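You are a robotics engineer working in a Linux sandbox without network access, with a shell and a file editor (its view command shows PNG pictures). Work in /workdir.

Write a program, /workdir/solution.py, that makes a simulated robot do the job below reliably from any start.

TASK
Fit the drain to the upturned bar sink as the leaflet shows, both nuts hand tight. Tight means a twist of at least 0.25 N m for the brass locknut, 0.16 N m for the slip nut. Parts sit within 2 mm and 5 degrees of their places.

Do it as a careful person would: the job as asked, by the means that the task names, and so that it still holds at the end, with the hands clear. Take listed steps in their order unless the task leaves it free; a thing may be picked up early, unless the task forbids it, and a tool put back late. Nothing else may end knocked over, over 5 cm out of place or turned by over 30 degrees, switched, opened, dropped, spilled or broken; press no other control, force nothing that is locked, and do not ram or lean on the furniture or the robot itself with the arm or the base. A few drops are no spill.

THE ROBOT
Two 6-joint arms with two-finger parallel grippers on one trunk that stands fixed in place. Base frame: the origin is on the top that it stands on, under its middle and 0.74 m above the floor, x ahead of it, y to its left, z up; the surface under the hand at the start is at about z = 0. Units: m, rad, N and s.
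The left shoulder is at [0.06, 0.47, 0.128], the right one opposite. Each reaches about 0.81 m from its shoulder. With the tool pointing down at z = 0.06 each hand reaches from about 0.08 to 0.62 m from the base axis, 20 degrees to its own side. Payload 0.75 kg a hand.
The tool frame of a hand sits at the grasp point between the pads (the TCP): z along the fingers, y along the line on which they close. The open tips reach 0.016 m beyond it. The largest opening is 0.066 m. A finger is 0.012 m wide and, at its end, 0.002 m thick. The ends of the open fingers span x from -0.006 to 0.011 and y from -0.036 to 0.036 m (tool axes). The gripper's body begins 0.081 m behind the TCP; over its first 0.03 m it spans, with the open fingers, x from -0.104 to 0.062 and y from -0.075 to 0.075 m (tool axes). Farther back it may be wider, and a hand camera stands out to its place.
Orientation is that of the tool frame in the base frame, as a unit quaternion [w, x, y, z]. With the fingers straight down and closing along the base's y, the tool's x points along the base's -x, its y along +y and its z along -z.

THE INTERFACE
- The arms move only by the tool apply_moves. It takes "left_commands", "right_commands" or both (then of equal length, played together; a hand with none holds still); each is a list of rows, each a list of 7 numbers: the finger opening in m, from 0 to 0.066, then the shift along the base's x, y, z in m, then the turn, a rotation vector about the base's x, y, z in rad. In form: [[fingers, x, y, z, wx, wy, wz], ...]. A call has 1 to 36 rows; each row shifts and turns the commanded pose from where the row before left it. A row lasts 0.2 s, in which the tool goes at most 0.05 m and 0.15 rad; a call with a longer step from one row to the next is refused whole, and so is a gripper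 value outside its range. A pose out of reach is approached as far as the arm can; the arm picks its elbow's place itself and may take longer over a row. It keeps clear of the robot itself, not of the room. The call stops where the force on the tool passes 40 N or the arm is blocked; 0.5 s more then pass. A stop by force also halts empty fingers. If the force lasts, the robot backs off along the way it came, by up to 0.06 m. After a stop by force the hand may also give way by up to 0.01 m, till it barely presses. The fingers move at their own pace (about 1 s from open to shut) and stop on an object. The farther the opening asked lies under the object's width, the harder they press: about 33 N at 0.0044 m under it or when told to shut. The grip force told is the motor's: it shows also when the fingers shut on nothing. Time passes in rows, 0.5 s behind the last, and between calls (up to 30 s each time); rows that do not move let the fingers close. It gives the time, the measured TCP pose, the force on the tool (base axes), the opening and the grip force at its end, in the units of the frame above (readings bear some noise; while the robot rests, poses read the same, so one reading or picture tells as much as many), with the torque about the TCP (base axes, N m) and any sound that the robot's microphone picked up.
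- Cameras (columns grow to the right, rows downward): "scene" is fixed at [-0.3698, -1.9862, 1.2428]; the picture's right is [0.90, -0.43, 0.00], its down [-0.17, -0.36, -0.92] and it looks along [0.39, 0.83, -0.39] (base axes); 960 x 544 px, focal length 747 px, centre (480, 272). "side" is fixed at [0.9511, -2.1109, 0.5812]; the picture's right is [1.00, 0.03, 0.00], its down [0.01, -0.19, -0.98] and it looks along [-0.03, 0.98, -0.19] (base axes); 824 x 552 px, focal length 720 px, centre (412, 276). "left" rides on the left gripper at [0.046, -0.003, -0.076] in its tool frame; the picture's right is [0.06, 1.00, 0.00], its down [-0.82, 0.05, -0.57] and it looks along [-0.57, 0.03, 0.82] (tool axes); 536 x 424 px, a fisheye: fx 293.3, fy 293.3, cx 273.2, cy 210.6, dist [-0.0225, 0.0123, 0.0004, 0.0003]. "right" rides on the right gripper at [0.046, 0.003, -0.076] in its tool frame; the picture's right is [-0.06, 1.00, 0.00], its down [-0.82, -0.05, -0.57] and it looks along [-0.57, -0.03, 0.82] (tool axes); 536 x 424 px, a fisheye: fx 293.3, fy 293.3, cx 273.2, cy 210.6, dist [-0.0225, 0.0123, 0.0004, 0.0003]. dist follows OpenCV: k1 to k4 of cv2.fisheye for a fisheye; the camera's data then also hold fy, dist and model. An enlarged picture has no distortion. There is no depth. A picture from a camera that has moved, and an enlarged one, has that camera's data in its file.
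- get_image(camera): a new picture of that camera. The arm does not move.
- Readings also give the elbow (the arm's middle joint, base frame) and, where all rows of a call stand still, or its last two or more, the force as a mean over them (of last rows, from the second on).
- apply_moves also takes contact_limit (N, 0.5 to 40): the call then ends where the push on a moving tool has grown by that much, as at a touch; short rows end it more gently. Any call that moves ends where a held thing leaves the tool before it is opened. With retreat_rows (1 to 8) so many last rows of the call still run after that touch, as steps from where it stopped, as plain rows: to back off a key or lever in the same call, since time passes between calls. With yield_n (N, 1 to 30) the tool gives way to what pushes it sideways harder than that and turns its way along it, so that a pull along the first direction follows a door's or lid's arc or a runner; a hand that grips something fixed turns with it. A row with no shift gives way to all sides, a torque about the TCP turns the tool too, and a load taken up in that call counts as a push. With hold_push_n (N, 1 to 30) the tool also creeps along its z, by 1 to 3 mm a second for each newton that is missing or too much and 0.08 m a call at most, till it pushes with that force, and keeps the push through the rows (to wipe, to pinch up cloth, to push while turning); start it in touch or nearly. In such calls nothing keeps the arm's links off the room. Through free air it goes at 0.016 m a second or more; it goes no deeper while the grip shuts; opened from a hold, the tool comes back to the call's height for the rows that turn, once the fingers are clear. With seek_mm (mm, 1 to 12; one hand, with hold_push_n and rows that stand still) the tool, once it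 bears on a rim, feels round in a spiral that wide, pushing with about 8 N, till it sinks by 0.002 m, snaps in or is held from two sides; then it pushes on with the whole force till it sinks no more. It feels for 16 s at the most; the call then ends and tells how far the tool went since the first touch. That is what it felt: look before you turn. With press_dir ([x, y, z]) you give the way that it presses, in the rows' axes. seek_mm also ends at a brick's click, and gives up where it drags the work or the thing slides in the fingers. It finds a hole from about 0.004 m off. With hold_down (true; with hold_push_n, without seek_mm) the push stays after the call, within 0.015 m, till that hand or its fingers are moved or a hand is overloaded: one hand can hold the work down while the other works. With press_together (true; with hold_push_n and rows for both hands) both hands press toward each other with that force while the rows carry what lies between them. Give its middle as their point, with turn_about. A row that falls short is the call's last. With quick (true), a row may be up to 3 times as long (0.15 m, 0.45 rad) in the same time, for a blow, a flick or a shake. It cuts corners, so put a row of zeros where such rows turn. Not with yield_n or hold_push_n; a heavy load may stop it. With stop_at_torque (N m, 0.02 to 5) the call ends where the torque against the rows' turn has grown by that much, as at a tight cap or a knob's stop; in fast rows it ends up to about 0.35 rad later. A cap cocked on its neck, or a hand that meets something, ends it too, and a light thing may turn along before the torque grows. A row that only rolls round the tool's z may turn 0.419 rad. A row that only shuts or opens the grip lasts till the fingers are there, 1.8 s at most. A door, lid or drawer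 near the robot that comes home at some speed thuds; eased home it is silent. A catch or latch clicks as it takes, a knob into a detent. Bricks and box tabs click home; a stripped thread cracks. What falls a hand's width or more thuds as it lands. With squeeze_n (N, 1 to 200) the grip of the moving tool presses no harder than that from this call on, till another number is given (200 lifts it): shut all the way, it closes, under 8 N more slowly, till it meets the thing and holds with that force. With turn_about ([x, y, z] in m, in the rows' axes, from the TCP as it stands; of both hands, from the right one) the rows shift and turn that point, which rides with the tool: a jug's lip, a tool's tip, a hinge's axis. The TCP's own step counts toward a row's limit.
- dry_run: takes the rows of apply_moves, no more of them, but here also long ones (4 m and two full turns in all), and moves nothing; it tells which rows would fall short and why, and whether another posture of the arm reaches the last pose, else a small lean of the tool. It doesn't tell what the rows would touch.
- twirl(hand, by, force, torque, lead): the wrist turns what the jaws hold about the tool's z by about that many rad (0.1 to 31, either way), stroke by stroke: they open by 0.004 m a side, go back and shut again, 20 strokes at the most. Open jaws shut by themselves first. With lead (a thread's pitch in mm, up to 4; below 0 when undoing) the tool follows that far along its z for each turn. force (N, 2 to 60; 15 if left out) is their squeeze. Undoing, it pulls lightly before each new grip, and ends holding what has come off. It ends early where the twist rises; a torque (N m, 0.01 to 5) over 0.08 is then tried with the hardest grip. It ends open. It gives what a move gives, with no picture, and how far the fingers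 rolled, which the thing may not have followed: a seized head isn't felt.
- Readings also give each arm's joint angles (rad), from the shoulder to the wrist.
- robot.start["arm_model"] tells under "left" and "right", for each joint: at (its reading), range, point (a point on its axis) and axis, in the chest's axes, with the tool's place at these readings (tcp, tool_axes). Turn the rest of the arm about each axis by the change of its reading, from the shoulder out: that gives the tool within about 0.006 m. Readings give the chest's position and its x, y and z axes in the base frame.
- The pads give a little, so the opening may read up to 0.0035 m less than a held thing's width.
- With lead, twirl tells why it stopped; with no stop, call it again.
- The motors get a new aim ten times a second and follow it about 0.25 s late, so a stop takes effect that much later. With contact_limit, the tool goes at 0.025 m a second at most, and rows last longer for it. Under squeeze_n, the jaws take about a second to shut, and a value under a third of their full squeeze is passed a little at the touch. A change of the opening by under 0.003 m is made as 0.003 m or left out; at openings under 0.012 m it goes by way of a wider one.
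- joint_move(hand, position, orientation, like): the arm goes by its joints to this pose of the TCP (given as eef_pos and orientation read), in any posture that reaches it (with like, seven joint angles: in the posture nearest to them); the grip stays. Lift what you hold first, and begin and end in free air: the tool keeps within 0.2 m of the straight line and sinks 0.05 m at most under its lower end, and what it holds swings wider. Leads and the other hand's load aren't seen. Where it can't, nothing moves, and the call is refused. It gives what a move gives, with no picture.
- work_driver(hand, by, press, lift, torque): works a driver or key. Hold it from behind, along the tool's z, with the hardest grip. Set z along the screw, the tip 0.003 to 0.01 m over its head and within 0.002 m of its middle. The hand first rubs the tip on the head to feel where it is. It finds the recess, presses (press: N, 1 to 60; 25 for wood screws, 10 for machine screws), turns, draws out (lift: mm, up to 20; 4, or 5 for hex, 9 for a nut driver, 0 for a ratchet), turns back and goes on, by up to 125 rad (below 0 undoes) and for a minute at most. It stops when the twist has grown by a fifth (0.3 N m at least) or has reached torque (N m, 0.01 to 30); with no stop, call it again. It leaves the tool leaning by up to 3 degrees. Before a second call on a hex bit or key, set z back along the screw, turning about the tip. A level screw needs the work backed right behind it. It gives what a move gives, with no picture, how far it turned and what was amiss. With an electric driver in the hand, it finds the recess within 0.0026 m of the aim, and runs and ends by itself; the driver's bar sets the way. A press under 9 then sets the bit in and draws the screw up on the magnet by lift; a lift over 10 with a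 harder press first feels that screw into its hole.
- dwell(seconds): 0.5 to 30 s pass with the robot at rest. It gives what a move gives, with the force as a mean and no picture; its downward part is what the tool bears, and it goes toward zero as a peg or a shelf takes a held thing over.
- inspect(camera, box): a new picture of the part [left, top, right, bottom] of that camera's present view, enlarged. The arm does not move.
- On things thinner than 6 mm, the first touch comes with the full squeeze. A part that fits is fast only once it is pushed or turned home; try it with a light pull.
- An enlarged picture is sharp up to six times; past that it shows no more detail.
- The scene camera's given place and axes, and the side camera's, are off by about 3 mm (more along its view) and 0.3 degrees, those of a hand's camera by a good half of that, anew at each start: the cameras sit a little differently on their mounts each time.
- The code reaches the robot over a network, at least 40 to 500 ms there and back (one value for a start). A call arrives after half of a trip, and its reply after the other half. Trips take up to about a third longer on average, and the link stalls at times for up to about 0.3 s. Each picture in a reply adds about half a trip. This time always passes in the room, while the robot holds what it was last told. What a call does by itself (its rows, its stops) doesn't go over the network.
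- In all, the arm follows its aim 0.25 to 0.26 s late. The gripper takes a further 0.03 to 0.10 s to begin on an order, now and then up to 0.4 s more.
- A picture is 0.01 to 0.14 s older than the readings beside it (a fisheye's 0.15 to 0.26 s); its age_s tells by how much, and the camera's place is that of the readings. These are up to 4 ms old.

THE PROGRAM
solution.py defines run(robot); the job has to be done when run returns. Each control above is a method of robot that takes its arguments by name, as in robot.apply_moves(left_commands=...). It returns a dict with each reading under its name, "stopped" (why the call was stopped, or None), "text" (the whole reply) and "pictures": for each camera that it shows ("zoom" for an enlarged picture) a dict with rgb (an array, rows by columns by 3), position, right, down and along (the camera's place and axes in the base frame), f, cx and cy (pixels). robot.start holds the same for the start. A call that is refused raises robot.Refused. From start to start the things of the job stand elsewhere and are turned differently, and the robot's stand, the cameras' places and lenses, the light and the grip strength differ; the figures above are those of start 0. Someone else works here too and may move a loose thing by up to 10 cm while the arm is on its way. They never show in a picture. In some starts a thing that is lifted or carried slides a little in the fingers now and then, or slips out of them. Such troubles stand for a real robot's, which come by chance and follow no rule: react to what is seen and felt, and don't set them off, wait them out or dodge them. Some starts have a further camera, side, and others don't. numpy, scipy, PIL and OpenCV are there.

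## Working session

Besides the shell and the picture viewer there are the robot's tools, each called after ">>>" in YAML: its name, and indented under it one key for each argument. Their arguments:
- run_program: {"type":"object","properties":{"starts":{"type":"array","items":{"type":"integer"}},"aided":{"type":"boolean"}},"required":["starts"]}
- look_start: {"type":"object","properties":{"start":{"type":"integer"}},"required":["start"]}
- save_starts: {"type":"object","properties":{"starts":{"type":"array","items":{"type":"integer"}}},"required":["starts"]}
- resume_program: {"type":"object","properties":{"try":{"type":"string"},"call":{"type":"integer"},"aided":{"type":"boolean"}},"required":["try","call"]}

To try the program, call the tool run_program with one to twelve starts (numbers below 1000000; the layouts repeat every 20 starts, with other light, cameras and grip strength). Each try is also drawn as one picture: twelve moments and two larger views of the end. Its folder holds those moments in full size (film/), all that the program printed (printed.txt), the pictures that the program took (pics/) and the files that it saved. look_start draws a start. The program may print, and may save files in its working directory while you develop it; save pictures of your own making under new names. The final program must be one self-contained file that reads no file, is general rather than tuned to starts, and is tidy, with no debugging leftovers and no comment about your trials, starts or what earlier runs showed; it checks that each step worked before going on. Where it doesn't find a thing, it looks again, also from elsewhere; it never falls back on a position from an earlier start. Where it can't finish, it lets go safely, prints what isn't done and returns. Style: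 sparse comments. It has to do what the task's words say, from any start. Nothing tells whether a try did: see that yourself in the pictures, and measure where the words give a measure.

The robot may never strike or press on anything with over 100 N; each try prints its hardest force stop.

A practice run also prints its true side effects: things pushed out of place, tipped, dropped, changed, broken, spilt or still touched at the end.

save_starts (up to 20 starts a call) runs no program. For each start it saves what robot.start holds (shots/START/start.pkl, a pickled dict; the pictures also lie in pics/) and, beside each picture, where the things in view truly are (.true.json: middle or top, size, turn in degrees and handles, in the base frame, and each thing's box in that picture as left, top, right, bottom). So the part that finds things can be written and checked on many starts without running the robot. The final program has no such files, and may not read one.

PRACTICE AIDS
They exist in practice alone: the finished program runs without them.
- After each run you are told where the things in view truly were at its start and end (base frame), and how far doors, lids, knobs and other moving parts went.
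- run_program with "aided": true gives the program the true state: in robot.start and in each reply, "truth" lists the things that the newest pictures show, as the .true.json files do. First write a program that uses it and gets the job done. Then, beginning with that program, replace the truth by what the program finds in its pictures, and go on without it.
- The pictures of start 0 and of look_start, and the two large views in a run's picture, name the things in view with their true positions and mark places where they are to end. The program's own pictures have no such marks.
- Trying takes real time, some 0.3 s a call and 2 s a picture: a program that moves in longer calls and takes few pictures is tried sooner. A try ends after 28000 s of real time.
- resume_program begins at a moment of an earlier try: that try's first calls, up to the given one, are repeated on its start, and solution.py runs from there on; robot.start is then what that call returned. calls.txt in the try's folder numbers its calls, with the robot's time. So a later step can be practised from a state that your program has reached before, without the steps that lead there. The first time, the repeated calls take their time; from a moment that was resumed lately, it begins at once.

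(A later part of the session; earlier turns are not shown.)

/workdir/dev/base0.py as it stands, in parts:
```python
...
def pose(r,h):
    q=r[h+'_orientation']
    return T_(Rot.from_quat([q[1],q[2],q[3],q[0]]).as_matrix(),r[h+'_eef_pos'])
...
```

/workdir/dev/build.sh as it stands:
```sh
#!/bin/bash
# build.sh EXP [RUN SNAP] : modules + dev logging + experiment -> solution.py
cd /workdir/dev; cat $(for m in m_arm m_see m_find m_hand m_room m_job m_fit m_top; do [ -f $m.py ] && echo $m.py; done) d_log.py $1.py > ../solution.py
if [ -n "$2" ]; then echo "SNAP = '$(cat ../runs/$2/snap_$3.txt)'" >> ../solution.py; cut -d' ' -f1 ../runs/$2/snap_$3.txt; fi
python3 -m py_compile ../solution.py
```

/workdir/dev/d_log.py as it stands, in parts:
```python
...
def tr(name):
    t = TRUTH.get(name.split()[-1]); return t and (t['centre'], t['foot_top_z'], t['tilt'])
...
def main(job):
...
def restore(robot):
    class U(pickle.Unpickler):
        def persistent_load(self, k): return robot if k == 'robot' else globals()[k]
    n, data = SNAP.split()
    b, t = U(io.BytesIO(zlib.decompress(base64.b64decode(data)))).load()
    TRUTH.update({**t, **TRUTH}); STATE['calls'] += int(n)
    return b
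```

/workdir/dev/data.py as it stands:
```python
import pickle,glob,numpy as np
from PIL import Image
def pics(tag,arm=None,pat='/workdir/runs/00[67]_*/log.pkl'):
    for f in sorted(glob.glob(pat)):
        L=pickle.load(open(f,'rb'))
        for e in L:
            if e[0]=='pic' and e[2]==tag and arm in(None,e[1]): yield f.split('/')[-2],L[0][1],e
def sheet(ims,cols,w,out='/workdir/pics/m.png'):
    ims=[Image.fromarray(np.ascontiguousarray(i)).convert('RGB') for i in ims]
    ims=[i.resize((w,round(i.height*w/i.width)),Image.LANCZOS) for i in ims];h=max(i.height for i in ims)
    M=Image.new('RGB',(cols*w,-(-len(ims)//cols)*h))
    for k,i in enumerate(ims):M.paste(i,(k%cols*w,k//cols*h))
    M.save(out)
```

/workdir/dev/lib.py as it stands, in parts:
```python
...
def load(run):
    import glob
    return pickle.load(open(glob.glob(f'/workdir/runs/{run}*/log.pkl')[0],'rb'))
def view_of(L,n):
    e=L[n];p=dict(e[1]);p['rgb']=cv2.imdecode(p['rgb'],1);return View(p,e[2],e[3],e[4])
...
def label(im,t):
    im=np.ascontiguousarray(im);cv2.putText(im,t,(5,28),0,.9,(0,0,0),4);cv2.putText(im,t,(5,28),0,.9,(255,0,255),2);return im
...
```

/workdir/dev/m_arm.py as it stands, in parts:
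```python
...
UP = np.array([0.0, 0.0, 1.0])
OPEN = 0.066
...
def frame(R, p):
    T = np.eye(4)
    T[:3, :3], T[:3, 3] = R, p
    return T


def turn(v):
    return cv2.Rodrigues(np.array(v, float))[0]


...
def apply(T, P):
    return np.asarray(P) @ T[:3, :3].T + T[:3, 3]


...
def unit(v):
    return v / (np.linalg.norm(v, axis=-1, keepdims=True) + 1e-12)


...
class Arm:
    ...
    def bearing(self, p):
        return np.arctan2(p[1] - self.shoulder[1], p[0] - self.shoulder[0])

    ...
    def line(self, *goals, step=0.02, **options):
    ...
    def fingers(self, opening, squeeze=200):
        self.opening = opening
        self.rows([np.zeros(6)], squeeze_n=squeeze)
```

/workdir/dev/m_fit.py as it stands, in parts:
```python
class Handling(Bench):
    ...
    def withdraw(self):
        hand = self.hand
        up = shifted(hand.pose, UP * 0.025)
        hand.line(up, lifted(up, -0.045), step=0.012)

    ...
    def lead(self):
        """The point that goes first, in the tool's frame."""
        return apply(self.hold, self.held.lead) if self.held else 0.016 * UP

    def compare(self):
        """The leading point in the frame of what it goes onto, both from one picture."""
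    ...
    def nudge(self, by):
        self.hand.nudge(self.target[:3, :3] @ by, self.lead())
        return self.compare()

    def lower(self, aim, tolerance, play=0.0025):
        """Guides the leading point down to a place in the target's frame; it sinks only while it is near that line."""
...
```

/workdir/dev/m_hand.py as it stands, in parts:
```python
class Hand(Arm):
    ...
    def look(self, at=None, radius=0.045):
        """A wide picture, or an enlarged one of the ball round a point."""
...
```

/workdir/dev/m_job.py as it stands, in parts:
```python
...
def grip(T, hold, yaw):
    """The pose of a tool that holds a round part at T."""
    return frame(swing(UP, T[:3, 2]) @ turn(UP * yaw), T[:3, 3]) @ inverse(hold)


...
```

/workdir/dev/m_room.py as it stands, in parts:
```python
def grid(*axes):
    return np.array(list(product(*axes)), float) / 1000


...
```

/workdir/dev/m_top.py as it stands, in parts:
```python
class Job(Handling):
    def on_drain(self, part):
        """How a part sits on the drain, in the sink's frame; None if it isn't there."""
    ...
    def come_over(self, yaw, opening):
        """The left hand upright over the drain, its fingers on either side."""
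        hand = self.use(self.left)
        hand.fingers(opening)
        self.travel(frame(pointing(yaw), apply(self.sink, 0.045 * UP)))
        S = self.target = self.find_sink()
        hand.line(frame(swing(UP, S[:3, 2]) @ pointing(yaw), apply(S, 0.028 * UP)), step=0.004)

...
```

```bash
cd /workdir/runs; sed -n '/gask_over/,/lock_done/p' 039_start8/trace.txt | grep -v "on?\|sight\|off \|down \|held\|sink 0" | sed 's/  */ /g; s/array//g; s/ H \[[^]]*\]//' | cut -c1-150 | head -90
```

```text
[72 L164 102s] SNAP gask_over 72
[73 L168 102s] rel [ 1.2 -0. 21.5] [ 0. -0.] 0.80 0.85 S [253.4 80.8 150.3] [ 0.1 -0.3] F [-0.7 -1.5 3.8]
[75 L173 105s] rel [ 0.9 0.5 13.9] [ 0.1 -0.2] 0.82 0.88 S [253.2 81. 150.2] [-0.1 -0.4] F [ 1.6 -1.3 2.8]
[77 L178 106s] rel [-1.4 -0.7 11.5] [0.8 0. ] 0.81 0.89 S [253.2 81.2 150.3] [-0.2 -0.4] F [ 0.1 -2. 4. ]
[79 L183 108s] rel [ 0.7 0.5 10.7] [ 0.3 -0. ] 0.83 0.92 S [253.4 81.2 150.2] [-0.2 -0.4] F [-1.1 -0.2 1.7]
[81 L188 110s] rel [-0.2 0.3 10.2] [0.6 0. ] 0.79 0.92 S [253.1 81.1 150. ] [-0.2 -0.4] F [-0.2 -1.3 1.8]
[83 L190 114s] SNAP gask_put0 83
[86 L207 114s] on drain gasket 0.79 [ -1.4 0.4 -27.8] [-20.7 6.6] ([0.251, 0.091, 0.122], [0.103, 0.141], 23)
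[92 L219 124s] rel [-0.3 -0.7 11.7] [0.1 0.1] 0.75 S [252.3 80.4 149.5] [ 0.2 -0.1] F [1.2 0.4 3.4]
[94 L223 126s] rel [-0. -0.3 4.6] [0.3 0.4] 0.76 S [252.3 80.3 149.3] [ 0.2 -0.2] F [ 0.1 -0.6 2.5]
[96 L227 128s] rel [-0.4 0.3 -2.1] [0.3 0.5] 0.78 S [252.4 80.4 149.4] [ 0.2 -0.2] F [ 0.7 -0.5 3.1]
[98 L231 131s] rel [ 0.2 -0. -8.5] [0.5 0.2] 0.78 S [252.3 80.3 149.4] [ 0.2 -0.2] F [ 0.2 -0.9 2.9]
[100 L235 133s] rel [ -0.1 0.3 -13.6] [0.5 0.3] 0.79 S [252.3 80.3 149.2] [ 0.2 -0.2] F [ 0.8 -0.4 4. ]
[102 L239 136s] rel [ -0.1 0.6 -22.2] [0.6 0. ] 0.77 S [252.2 80.3 149.1] [ 0.1 -0.2] F [ 1.8 -3. 3.4]
[104 L243 138s] rel [ 0.2 -0.2 -26.4] [ 0.8 -0.3] 0.76 S [252.1 80.4 149.1] [ 0.1 -0.2] F [ 0.9 -2. 1.9]
[106 L247 140s] rel [ -0.1 -0. -27.4] [ 0.8 -0.3] 0.75 S [252.3 80.5 149.1] [ 0.1 -0.2] F [ 1.5 -1.1 2.3]
[107 L248 142s] SNAP gask_put1 107
[110 L265 142s] on drain gasket 0.78 [ -1.9 0.4 -28.1] [-20.3 7.9] ([0.251, 0.091, 0.122], [0.103, 0.14], 23)
[116 L277 149s] rel [ 0.9 1.4 11.7] [-0.2 0.2] 0.75 S [252.2 80.4 149.5] [ 0.2 -0.1] F [ 0.4 -1.6 2.8]
[118 L281 152s] rel [0. 1.3 4.4] [-0.4 0. ] 0.77 S [252.2 80.4 149.3] [ 0.2 -0.1] F [-0.1 -0.9 2.2]
[120 L285 154s] rel [-0.2 0.3 -1.5] [-0.5 -0.5] 0.78 S [252.2 80.6 149.5] [ 0.2 -0.1] F [ 1.3 -2.3 3.6]
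[122 L289 157s] rel [ 0.5 -1. -6.6] [-0.2 -1. ] 0.76 S [252.2 80.5 149.3] [ 0.2 -0.1] F [-0.3 -2.2 2.1]
[124 L293 159s] rel [ -0.3 0.8 -13.6] [-0.4 -0.7] 0.78 S [252.1 80.5 149.2] [ 0.2 -0.2] F [ 1.4 -3.7 3.2]
[126 L297 161s] rel [ 0.3 -0.2 -19.9] [-0.1 -1.2] 0.77 S [252. 80.5 149.1] [ 0.1 -0.2] F [ 1.1 -2.7 3.3]
[128 L301 164s] rel [ 0.1 -0. -26.3] [ 0. -1.5] 0.76 S [252.1 80.8 149.3] [ 0.1 -0.1] F [ 2.3 -4.4 3.6]
[130 L305 165s] rel [ 0. -0. -26.6] [-0.1 -1.5] 0.76 S [252.1 80.8 149.3] [ 0.1 -0.2] F [ 1.7 -3.6 3.2]
[132 L309 167s] rel [ 0.1 0.1 -27.6] [-0. -1.5] 0.75 S [252.2 80.6 149.3] [ 0.1 -0.2] F [ 2.1 -2.1 3.4]
[133 L310 170s] SNAP gask_put2 133
[136 L327 170s] on drain gasket 0.75 [ -2.1 0.3 -28. ] [-20.9 6.5] ([0.251, 0.091, 0.122], [0.103, 0.141], 23)
[142 L339 177s] rel [ 1.5 0.2 11.6] [-0.2 -0. ] 0.77 S [252.4 80.3 149.5] [ 0.2 -0.1] F [-0.1 -1.3 4.1]
[144 L343 179s] rel [-0.5 0.7 4. ] [-0.9 -0. ] 0.78 S [252.3 80.3 149.3] [ 0.2 -0.1] F [ 0.1 -2.3 3.2]
[146 L347 181s] rel [ 0.5 -0.9 -2. ] [-0.6 -0.6] 0.77 S [252.4 80.4 149.3] [ 0.2 -0.1] F [-0.2 -1.2 3.1]
[148 L351 184s] rel [ 0.2 -0.1 -8. ] [-0.6 -0.6] 0.78 S [252.4 80.5 149.2] [ 0.2 -0.2] F [ 1. -1.7 3.7]
[150 L355 186s] rel [ -0.3 1.1 -13.3] [-0.7 -0.4] 0.77 S [252.5 80.6 149.3] [ 0.1 -0.2] F [ 1.6 -1.8 3.2]
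[152 L359 188s] rel [ -0. 0.8 -20.1] [-0.5 -0.7] 0.78 S [252.4 80.6 149.2] [ 0.1 -0.2] F [ 1.1 -2.1 3.2]
[154 L363 190s] rel [ 0.5 -0.7 -26.1] [-0.4 -1.5] 0.76 S [252.4 80.5 149.2] [ 0.1 -0.1] F [ 0.5 -1.5 2.2]
[156 L367 192s] rel [ 0.3 -0. -28.2] [-0.4 -1.4] 0.76 S [252.4 80.6 149.4] [ 0.1 -0.2] F [ 0.8 -3.4 2.3]
[157 L368 195s] SNAP gask_done 157
[157 L368 195s] DONE gasket ([0.251, 0.091, 0.122], [0.103, 0.141], 23) ([0.252, 0.09, 0.076], [0.0, 0.151], 0)
[157 L368 195s] plan washer 0.53 right 22.92 10.53
[178 L410 223s] rel [ 4.6 -1.3 37.5] [-0.2 0.1] 0.75 0.59 S [253.8 82.3 149.9] [0.3 0. ] F [ -5.9 -14.2 -6.1]
[179 L411 227s] SNAP wash_over 179
[180 L415 227s] rel [ 0.2 0.3 14.4] [0.3 0. ] 0.76 0.61 S [253.8 82.5 150.4] [0.1 0.1] F [ 6.1 16. 3.4]
[182 L420 230s] rel [ 0.4 0.7 12.7] [ 0.1 -0. ] 0.78 0.61 S [253.6 82.6 150.6] [0.1 0.1] F [ 4. 7.7 -0.3]
[184 L425 232s] rel [-0.6 -0.4 3.4] [0.1 0.1] 0.77 0.72 S [253.2 82.7 150.3] [-0. 0.2] F [ 6.5 15.4 3.4]
[186 L430 234s] rel [ 1.4 -0.3 -0. ] [-0.3 -0.2] 0.78 0.59 S [253.1 82.8 150.4] [-0.2 0.1] F [ 5.1 13. 1.7]
[188 L435 237s] rel [-0.2 0.7 -6.6] [-0.2 -1.1] 0.69 0.67 S [253.2 82.9 150.7] [-0.2 0.3] F [ 5. 12.4 2.3]
[190 L440 239s] rel [ -1.1 -0.4 -11.3] [-0. -0.4] 0.58 0.64 S [253.3 82.4 150. ] [0.2 0.1] F [ 2.8 7.7 -0.6]
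[192 L445 241s] rel [ 0. -0.6 -11.2] [0.2 0. ] 0.67 0.65 S [253.1 82.5 150.4] [0.3 0. ] F [2.4 7.4 0.4]
[194 L450 242s] rel [ 0.2 0.1 -12.8] [-0.3 0.1] 0.61 0.64 S [253.4 82.3 150.3] [ 0.5 -0. ] F [ 4.5 12.8 2.7]
[196 L452 247s] SNAP wash_put0 196
[199 L469 247s] on drain washer 0.70 [ 0.7 0.8 -18. ] [-11.5 0. ] ([0.253, 0.09, 0.132], [0.123, 0.142], 11)
[206 L482 260s] rel [ 1.4 1.2 12.1] [-0.1 0.3] 0.74 S [253. 80.3 149.4] [ 0.1 -0.2] F [ 4.3 -9.9 2.2]
[208 L486 262s] rel [ 0.8 -0.2 8.1] [-0.3 -0.3] 0.75 S [253.2 80.4 149.3] [ 0.2 -0.2] F [ 3.9 -9.6 2.3]
[210 L490 265s] rel [0.6 0.1 3.3] [-0.3 -0.4] 0.73 S [253.1 80.4 149.4] [ 0.1 -0.2] F [ 3.7 -8.3 2.4]
[212 L494 267s] rel [-0.5 0.1 -1. ] [-0.5 -0.6] 0.78 S [253. 80.5 149.6] [ 0.1 -0.2] F [ 2.9 -8. 2. ]
[214 L498 270s] rel [ 0.4 -0.2 -5.7] [-0.1 -0.9] 0.75 S [252.9 80.4 149.5] [ 0.1 -0.1] F [ 3. -6.6 0.8]
[216 L502 272s] rel [ 0.2 0.5 -13.9] [ 0. -1.1] 0.73 S [253.2 80.5 149.3] [ 0.1 -0.2] F [ 3.6 -6.8 1.6]
[218 L506 274s] rel [ 1. -0. -17.1] [ 0.3 -1.7] 0.72 S [253. 80.5 149.2] [ 0.1 -0.1] F [ 5.1 -8.4 5.2]
[220 L510 276s] rel [ 1. -0.1 -17.5] [ 0.6 -2.2] 0.77 S [253. 80.5 149.5] [ 0. -0.1] F [ 4. -6.4 7.6]
[222 L514 279s] rel [ 1. -0.2 -18.1] [ 1.1 -3.2] 0.76 S [253.2 80.7 149.4] [ 0. -0.1] F [ 6.4 -6.6 12.4]
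[224 L518 281s] rel [ 0.9 -0.4 -18.5] [ 1.2 -4.1] 0.76 S [253.3 80.8 149.7] [-0. -0.2] F [ 4.9 -3.9 17.4]
[225 L519 284s] SNAP wash_put1 225
[228 L536 284s] on drain washer 0.74 [ 3.5 -2.1 -20.8] [ 0.1 -0.6] ([0.256, 0.088, 0.13], [0.127, 0.133], 2)
[228 L536 284s] SNAP wash_done 228
[228 L536 284s] DONE washer ([0.256, 0.088, 0.13], [0.127, 0.133], 2) ([0.252, 0.09, 0.076], [0.0, 0.151], 0)
[228 L536 284s] plan locknut 0.88 right 28.65 -1.34
[250 L584 314s] rel [ 0.9 0.1 38.7] [-0.4 0.9] 0.73 0.57 S [253.7 82.5 150.2] [0.4 0. ] F [ -5.6 -13.1 -5.5]
[251 L585 318s] SNAP lock_over 251
[252 L589 318s] rel [-1.4 1.2 13.9] [0.7 0.3] 0.75 0.59 S [253.5 82.7 150.7] [-0. -0.1] F [ 5.4 15.6 3.6]
[254 L594 320s] rel [1. 0.2 9. ] [-0.7 0.2] 0.74 0.64 S [253.6 82.8 150.8] [0. 0.] F [ 5.1 13.2 0.7]
[256 L599 322s] rel [-1.5 -0.2 2.6] [-0.1 0.2] 0.79 0.72 S [253.6 82.5 150.8] [-0. -0.] F [ 4.7 13. 1.7]
[258 L604 325s] rel [-0.9 0.6 -3.9] [-0.4 -0.4] 0.74 0.69 S [253.3 82.5 150.7] [-0.1 0. ] F [ 5.4 14.4 1.3]
[260 L609 327s] rel [ 0. -0.7 -6.5] [-1. -0.5] 0.77 0.71 S [253.3 82.8 150.5] [-0.4 0.2] F [ 4.5 12.2 2.3]
[262 L614 329s] rel [ 0.1 -0. -13.8] [-0.6 -0.7] 0.79 0.66 S [252.9 82.3 150.5] [ 0.1 -0.2] F [ 4.4 13.4 1.5]
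[264 L616 334s] SNAP lock_put0 264
[267 L633 334s] on drain locknut 0.71 [ 1. -1.7 -8. ] [ 0.5 -2.2] ([0.252, 0.086, 0.138], [0.13, 0.146], 2)
[267 L633 334s] SNAP lock_done 267
```

```bash
cd /workdir/dev; grep -h "gask_down" -B2 ../runs/039_start4/trace.txt | cut -c1-170;  grep -h "held" ../runs/039_start[48]/trace.txt | head -2 | cut -c1-170; cat > e26.py <<'EOF'


TIP, OPENING, OFF = -0.25, 0.016, 0.0
def job(robot):
    b = restore(robot); hand, part = b.hand, b.gasket
    side = unit(hand.pose[:3, 1] * [1, 1, 0]); yaw = np.arctan2(-side[0], side[1])
    R = turn(np.cross(UP, side) * TIP) @ b.target[:3, :3]
    hand.line(grip(frame(R, apply(b.target, UP * 0.028) - R @ part.lead), b.hold, yaw), step=0.004)
    b.compare()
    tips = apply(hand.pose, grid((-2.3, 8.3), [0], [16]))[:, 2].min() - apply(hand.pose, b.lead())[2]
    at = b.lower(UP * (0.003 - tips) + b.target[:3, :3].T @ side * OFF, 0.0008)
    b.held = None
    hand.fingers(OPENING); hand.look(apply(b.target, -0.02 * UP), 0.06)
    print(TIP, OPENING, at * 1e3, tr('gasket'))
    b.withdraw(); E = b.on_drain(part); print(E[:3, 3] * 1e3, np.degrees(E[:2, 2]), side)
run = main(job)
EOF
./build.sh e26 039_start8 gask_over
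```

```text
[71 L172 81s]   rel [ 1.   0.4 12.5] [0.3 0.5] 0.78 0.86 H [ 3.2 26.5 11. ] S [250.9  42.  149.3] [0.1 0.3] F [ 6.6 15.2  4.8]
[73 L177 83s]   rel [-0.6  0.1  8.9] [0.8 0.8] 0.74 0.86 H [ 3.1 26.5 10.9] S [251.1  41.9 149.3] [0.2 0.2] F [ 6.5 15.9  5. ]
[73 L177 83s] SNAP gask_down 73
[62 L148 72s]   held 0.86 [ 3.  26.4  7.8] [-5.8  0.2] 5.50
[64 L152 76s]   held 0.79 [ 2.9 26.4  7.7] [-5.9  0.2] 5.50
72
```

>>> resume_program:
  try: "039_start8"
  call: 72
  aided: true

```text
start 8: the program ran to its end; ended at 118 s after 17 calls; force stops 0; side effects: none; picture: runs/040_start8/film.png
truly, at the start (base frame, m): drain gasket middle [0.17, -0.113, 0.023], turned -92.0 degrees; friction washer middle [0.166, -0.209, 0.022], turned -92.0 degrees; flanged tailpiece middle [0.341, -0.169, 0.058], turned -92.0 degrees; brass locknut middle [0.37, -0.261, 0.015], turned -15.0 degrees; slip nut middle [0.37, -0.095, 0.022], turned 117.0 degrees; sink drain leaflet middle [0.522, -0.2, 0.133], turned -90.0 degrees; drain parts board middle [0.251, -0.165, 0.01], turned -92.0 degrees
truly, at the end (base frame, m): drain gasket middle [0.253, 0.091, 0.122], turned -64.0 degrees; friction washer middle [0.166, -0.209, 0.022], turned -92.0 degrees; flanged tailpiece middle [0.341, -0.169, 0.058], turned -92.0 degrees; brass locknut middle [0.37, -0.261, 0.015], turned -15.0 degrees; slip nut middle [0.37, -0.095, 0.022], turned 117.0 degrees; upturned bar sink middle [0.252, 0.09, 0.076], turned -90.0 degrees; drain parts board middle [0.251, -0.165, 0.01], turned -92.0 degrees; sink drain leaflet middle [0.522, -0.2, 0.133], turned -90.0 degrees
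-0.25 0.016 [ 0.4  0.  18.3] ([0.253, 0.091, 0.122], [0.107, 0.137], 24)
[  2.6   0.7 -27.5] [21.2  9.4] [0.9 0.5 0. ]
real 21 cpu 1 pictures 9
```

```bash
cd /workdir/dev; cat > e27.py <<'EOF'


def job(robot):
    b = restore(robot); hand, part = b.hand, b.gasket
    E = b.on_drain(part)
    low, facing = b.sink[:3, :3] @ E[:3, 2], b.left.bearing(b.sink[:3, 3])
    b.come_over(facing + (np.arctan2(low[1], low[0]) - facing) % np.pi - np.pi / 2, 0.058)
    hand = b.hand
    low = unit(E[:3, 2] * [1, 1, 0])
    for z in (-0.011, -0.016, -0.019, -0.022, -0.025, -0.028):
        at = b.lower(low * 0.0052 + z * UP, 0.0008)
        print(at * 1e3, hand.force, tr('gasket'))
    b.withdraw(); E = b.on_drain(part); print(E[:3, 3] * 1e3, np.degrees(E[:2, 2]), tr('gasket'))
run = main(job)
EOF
./build.sh e27 039_start8 gask_put0
```

```text
83
```

>>> resume_program:
  try: "039_start8"
  call: 83
  aided: true

```text
start 8: the program ran to its end; ended at 168 s after 58 calls; force stops 0; side effects: none; picture: runs/041_start8/film.png
truly, at the start (base frame, m): drain gasket middle [0.17, -0.113, 0.023], turned -92.0 degrees; friction washer middle [0.166, -0.209, 0.022], turned -92.0 degrees; flanged tailpiece middle [0.341, -0.169, 0.058], turned -92.0 degrees; brass locknut middle [0.37, -0.261, 0.015], turned -15.0 degrees; slip nut middle [0.37, -0.095, 0.022], turned 117.0 degrees; sink drain leaflet middle [0.522, -0.2, 0.133], turned -90.0 degrees; drain parts board middle [0.251, -0.165, 0.01], turned -92.0 degrees
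truly, at the end (base frame, m): drain gasket middle [0.246, 0.092, 0.141], turned -65.0 degrees; friction washer middle [0.166, -0.209, 0.022], turned -92.0 degrees; flanged tailpiece middle [0.341, -0.169, 0.058], turned -92.0 degrees; brass locknut middle [0.37, -0.261, 0.015], turned -15.0 degrees; slip nut middle [0.37, -0.095, 0.022], turned 117.0 degrees; upturned bar sink middle [0.251, 0.09, 0.076], turned -90.0 degrees; drain parts board middle [0.251, -0.165, 0.01], turned -92.0 degrees; sink drain leaflet middle [0.522, -0.2, 0.133], turned -90.0 degrees
[ -4.5   2.  -12.4] [ 0.9 -1.7  3.5] ([0.251, 0.091, 0.122], [0.103, 0.141], 23)
[ -4.4   1.5 -15.2] [ 1.9 -2.9  2.4] ([0.251, 0.091, 0.122], [0.103, 0.141], 23)
[ -4.4   2.1 -19.8] [5.5 1.6 2.9] ([0.249, 0.092, 0.132], [0.128, 0.136], 2)
[ -4.8   1.1 -21.7] [ 5.3 -1.4  3.8] ([0.248, 0.091, 0.132], [0.128, 0.137], 2)
[ -5.3   1.2 -24.8] [ 9.3 -7.9  7.7] ([0.248, 0.091, 0.133], [0.128, 0.137], 3)
[ -5.3   1.3 -27.4] [ 5.6 -1.6  2.2] ([0.248, 0.091, 0.136], [0.126, 0.145], 9)
[ -4.7  -0.6 -23.5] [-25.9   5.3] ([0.246, 0.092, 0.141], [0.113, 0.169], 38)
real 76 cpu 3 pictures 33
```

```bash
cd /workdir/dev; grep -n "rel\|on drain" ../runs/041_start8/trace.txt | sed 's/  */ /g; s/ H \[[^]]*\]//' | cut -c1-130 | tail -24; python3 - <<'EOF'
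from lib import *
L=load('041_start8');V=[i for i,e in enumerate(L) if e[0]=='view']
print(V)
sheet([label(view_of(L,i).rgb,str(i)) for i in [V[2],V[-20],V[-17],V[-14],V[-11],V[-8],V[-4],V[-1]]],4,380)
EOF
```

```text
14:[96 L37 129s] rel [-4.9 0.3 5.6] [-1.7 0.3] 0.77 S [252.2 80.4 149.4] [ 0.2 -0.1] F [-0.5 -0.5 3.8]
15:[98 L41 131s] rel [-4.8 1.2 -3. ] [-1.6 0.3] 0.78 S [252.6 80.4 149.3] [ 0.2 -0.2] F [ 0.4 -2.9 4.2]
16:[100 L45 133s] rel [-4.8 1.4 -7.7] [-1.6 0.2] 0.78 S [252.4 80.4 149.2] [ 0.2 -0.2] F [ 0.3 -0.9 2.5]
17:[102 L49 135s] rel [-4.9 1.7 -9.6] [-1.6 0.3] 0.77 S [252.5 80.4 149.3] [ 0.2 -0.2] F [ 0.5 -1.7 4.1]
18:[104 L53 137s] rel [ -4.5 2. -12.4] [-1.5 0.3] 0.79 S [252.2 80.5 149.2] [ 0.2 -0.2] F [ 0.9 -1.7 3.5]
19:[105 L56 137s] rel [ -4.5 2.1 -12.5] [-1.5 0.3] 0.76 S [252.2 80.5 149.3] [ 0.2 -0.2] F [ 0.9 -1.7 3.5]
20:[107 L60 139s] rel [ -4.4 1.5 -15.2] [-1.5 0. ] 0.78 S [252.4 80.5 149.1] [ 0.2 -0.2] F [ 1.9 -2.9 2.4]
21:[108 L63 139s] rel [ -4.4 1.5 -15.4] [-1.5 0.1] 0.76 S [252.4 80.4 149.2] [ 0.2 -0.2] F [ 1.9 -2.9 2.4]
22:[110 L67 142s] rel [ -3.9 0.9 -17. ] [-1.3 -0.2] 0.78 S [252.3 80.4 149.4] [ 0.1 -0.2] F [ 3.3 -3.1 3.4]
23:[112 L71 144s] rel [ -3.6 1.3 -20. ] [-1.2 -0.2] 0.80 S [252.3 80.6 149.3] [ 0.1 -0.2] F [ 6.3 -6.2 5. ]
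24:[114 L75 146s] rel [ -3.8 1.9 -20. ] [-1.5 -0.1] 0.78 S [252.3 80.6 149.2] [ 0.1 -0.2] F [ 3.9 -2.5 1.9]
25:[116 L79 147s] rel [ -4. 2.6 -19.9] [-1.7 -0. ] 0.78 S [252.2 80.6 149.4] [ 0.1 -0.2] F [ 5.3 -2.9 0.4]
26:[118 L83 149s] rel [ -4. 3. -19.8] [-2. -0.] 0.77 S [252.5 80.6 149.1] [ 0.1 -0.2] F [ 4.2 -3.3 4.6]
27:[120 L87 151s] rel [ -4. 2.7 -19.9] [-2.2 -0.3] 0.77 S [252.4 80.6 149.4] [ 0.1 -0.2] F [ 5.6 -0.8 4.6]
28:[122 L91 152s] rel [ -4.2 2.4 -19.9] [-2.5 -0.4] 0.77 S [252.6 80.6 149.1] [ 0.1 -0.2] F [3.3 2.8 3. ]
29:[124 L95 154s] rel [ -4.4 2.1 -19.8] [-2.8 -0.6] 0.76 S [252.4 80.6 149.4] [ 0.1 -0.2] F [5.5 1.6 2.9]
30:[125 L98 154s] rel [ -4.4 2.1 -19.8] [-2.7 -0.6] 0.77 S [252.5 80.6 149.3] [ 0.1 -0.2] F [5.5 1.6 2.9]
31:[127 L102 157s] rel [ -4.8 1.1 -21.7] [-2.8 -1. ] 0.76 S [252.4 80.6 149. ] [ 0.1 -0.2] F [ 5.3 -1.4 3.8]
32:[128 L105 157s] rel [ -4.9 1.1 -21.7] [-2.8 -0.9] 0.77 S [252.4 80.6 149.1] [ 0.1 -0.2] F [ 5.3 -1.4 3.8]
33:[130 L109 159s] rel [ -5.3 1.2 -24.8] [-2.8 -1. ] 0.77 S [252.3 80.7 149.1] [ 0.1 -0.1] F [ 9.3 -7.9 7.7]
34:[131 L112 159s] rel [ -5.6 1.3 -25. ] [-2.8 -1. ] 0.79 S [252.5 80.6 149.2] [ 0.1 -0.1] F [ 9.3 -7.9 7.7]
35:[133 L116 162s] rel [ -5.3 1.2 -26.6] [-2.8 -1.2] 0.76 S [252.4 80.9 149.1] [ 0.1 -0.2] F [ 8.5 -6.5 5.7]
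36:[135 L120 163s] rel [ -5.3 1.3 -27.4] [-2.7 -1.1] 0.75 S [252.3 80.6 149.1] [ 0.1 -0.2] F [ 5.6 -1.6 2.2]
46:[139 L138 166s] on drain gasket 0.45 [ -4.7 -0.6 -23.5] [-25.9 5.3] ([0.246, 0.092, 0.141], [0.113, 0.169], 38)
[1, 4, 7, 20, 23, 27, 31, 35, 39, 43, 47, 51, 54, 58, 61, 65, 69, 73, 77, 81, 85, 89, 93, 96, 100, 103, 107, 110, 114, 118, 122, 125, 128]
```

View /workdir/pics/m.png

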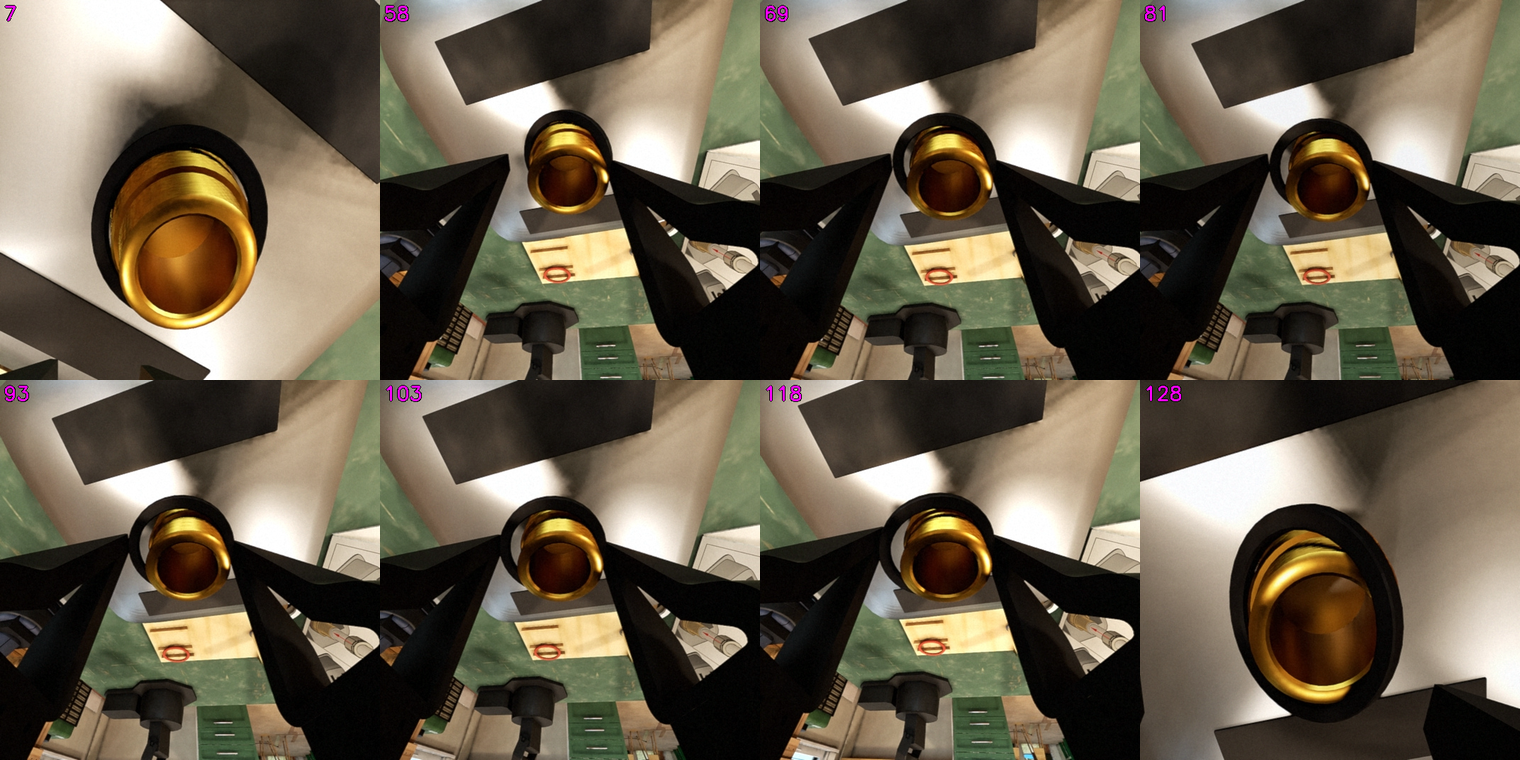

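```bash
cd /workdir/dev; cat > e27.py <<'EOF'


def job(robot):
    b = restore(robot); hand, part = b.hand, b.gasket
    E = b.on_drain(part)
    low, facing = b.sink[:3, :3] @ E[:3, 2], b.left.bearing(b.sink[:3, 3])
    b.come_over(facing + (np.arctan2(low[1], low[0]) - facing) % np.pi - np.pi / 2, OPEN)
    hand = b.hand
    low = unit(E[:3, 2] * [1, 1, 0])
    at = b.lower(low * 0.0094 - 0.012 * UP, 0.0008)
    print(at * 1e3, hand.force, tr('gasket'))
    for r, z in ((0.0094, -0.016), (0.0094, -0.019), (0.007, -0.0205), (0.004, -0.022), (0.003, -0.025)):
        at = b.nudge(low * r + z * UP - at)
        print(at * 1e3, hand.force, tr('gasket'))
    b.withdraw(); E = b.on_drain(part); print(E[:3, 3] * 1e3, np.degrees(E[:2, 2]), tr('gasket'))
run = main(job)
EOF
./build.sh e27 039_start8 gask_put0
```

```text
83
```

>>> resume_program:
  try: "039_start8"
  call: 83
  aided: true

```text
start 8: the program ran to its end; ended at 150 s after 35 calls; force stops 0; side effects: none; picture: runs/042_start8/film.png
truly, at the start (base frame, m): drain gasket middle [0.17, -0.113, 0.023], turned -92.0 degrees; friction washer middle [0.166, -0.209, 0.022], turned -92.0 degrees; flanged tailpiece middle [0.341, -0.169, 0.058], turned -92.0 degrees; brass locknut middle [0.37, -0.261, 0.015], turned -15.0 degrees; slip nut middle [0.37, -0.095, 0.022], turned 117.0 degrees; sink drain leaflet middle [0.522, -0.2, 0.133], turned -90.0 degrees; drain parts board middle [0.251, -0.165, 0.01], turned -92.0 degrees
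truly, at the end (base frame, m): drain gasket middle [0.252, 0.09, 0.122], turned -65.0 degrees; friction washer middle [0.166, -0.209, 0.022], turned -92.0 degrees; flanged tailpiece middle [0.341, -0.169, 0.058], turned -92.0 degrees; brass locknut middle [0.37, -0.261, 0.015], turned -15.0 degrees; slip nut middle [0.37, -0.095, 0.022], turned 117.0 degrees; upturned bar sink middle [0.252, 0.09, 0.076], turned -90.0 degrees; drain parts board middle [0.251, -0.165, 0.01], turned -92.0 degrees; sink drain leaflet middle [0.522, -0.2, 0.133], turned -90.0 degrees
[ -9.    3.5 -11.8] [ 0.8 -2.   3.9] ([0.251, 0.091, 0.122], [0.103, 0.141], 23)
[ -8.6   2.9 -15.1] [ 1.8 -1.5  4.6] ([0.251, 0.09, 0.122], [0.106, 0.138], 18)
[ -8.2   2.7 -16.8] [ 1.7 -2.5 11.2] ([0.252, 0.09, 0.121], [0.107, 0.136], 18)
[ -7.1   2.2 -20. ] [ 0.9 -1.5  6.7] ([0.252, 0.09, 0.122], [0.107, 0.136], 17)
[ -4.5   2.1 -24.3] [ 0.3 -0.2  2.7] ([0.252, 0.09, 0.122], [0.107, 0.136], 16)
[ -3.4   1.  -25.6] [0.2 0.9 1.3] ([0.252, 0.09, 0.122], [0.107, 0.136], 16)
[  0.4   0.3 -27.9] [ 7.8 13.4] ([0.252, 0.09, 0.122], [0.107, 0.136], 16)
real 36 cpu 2 pictures 19
```

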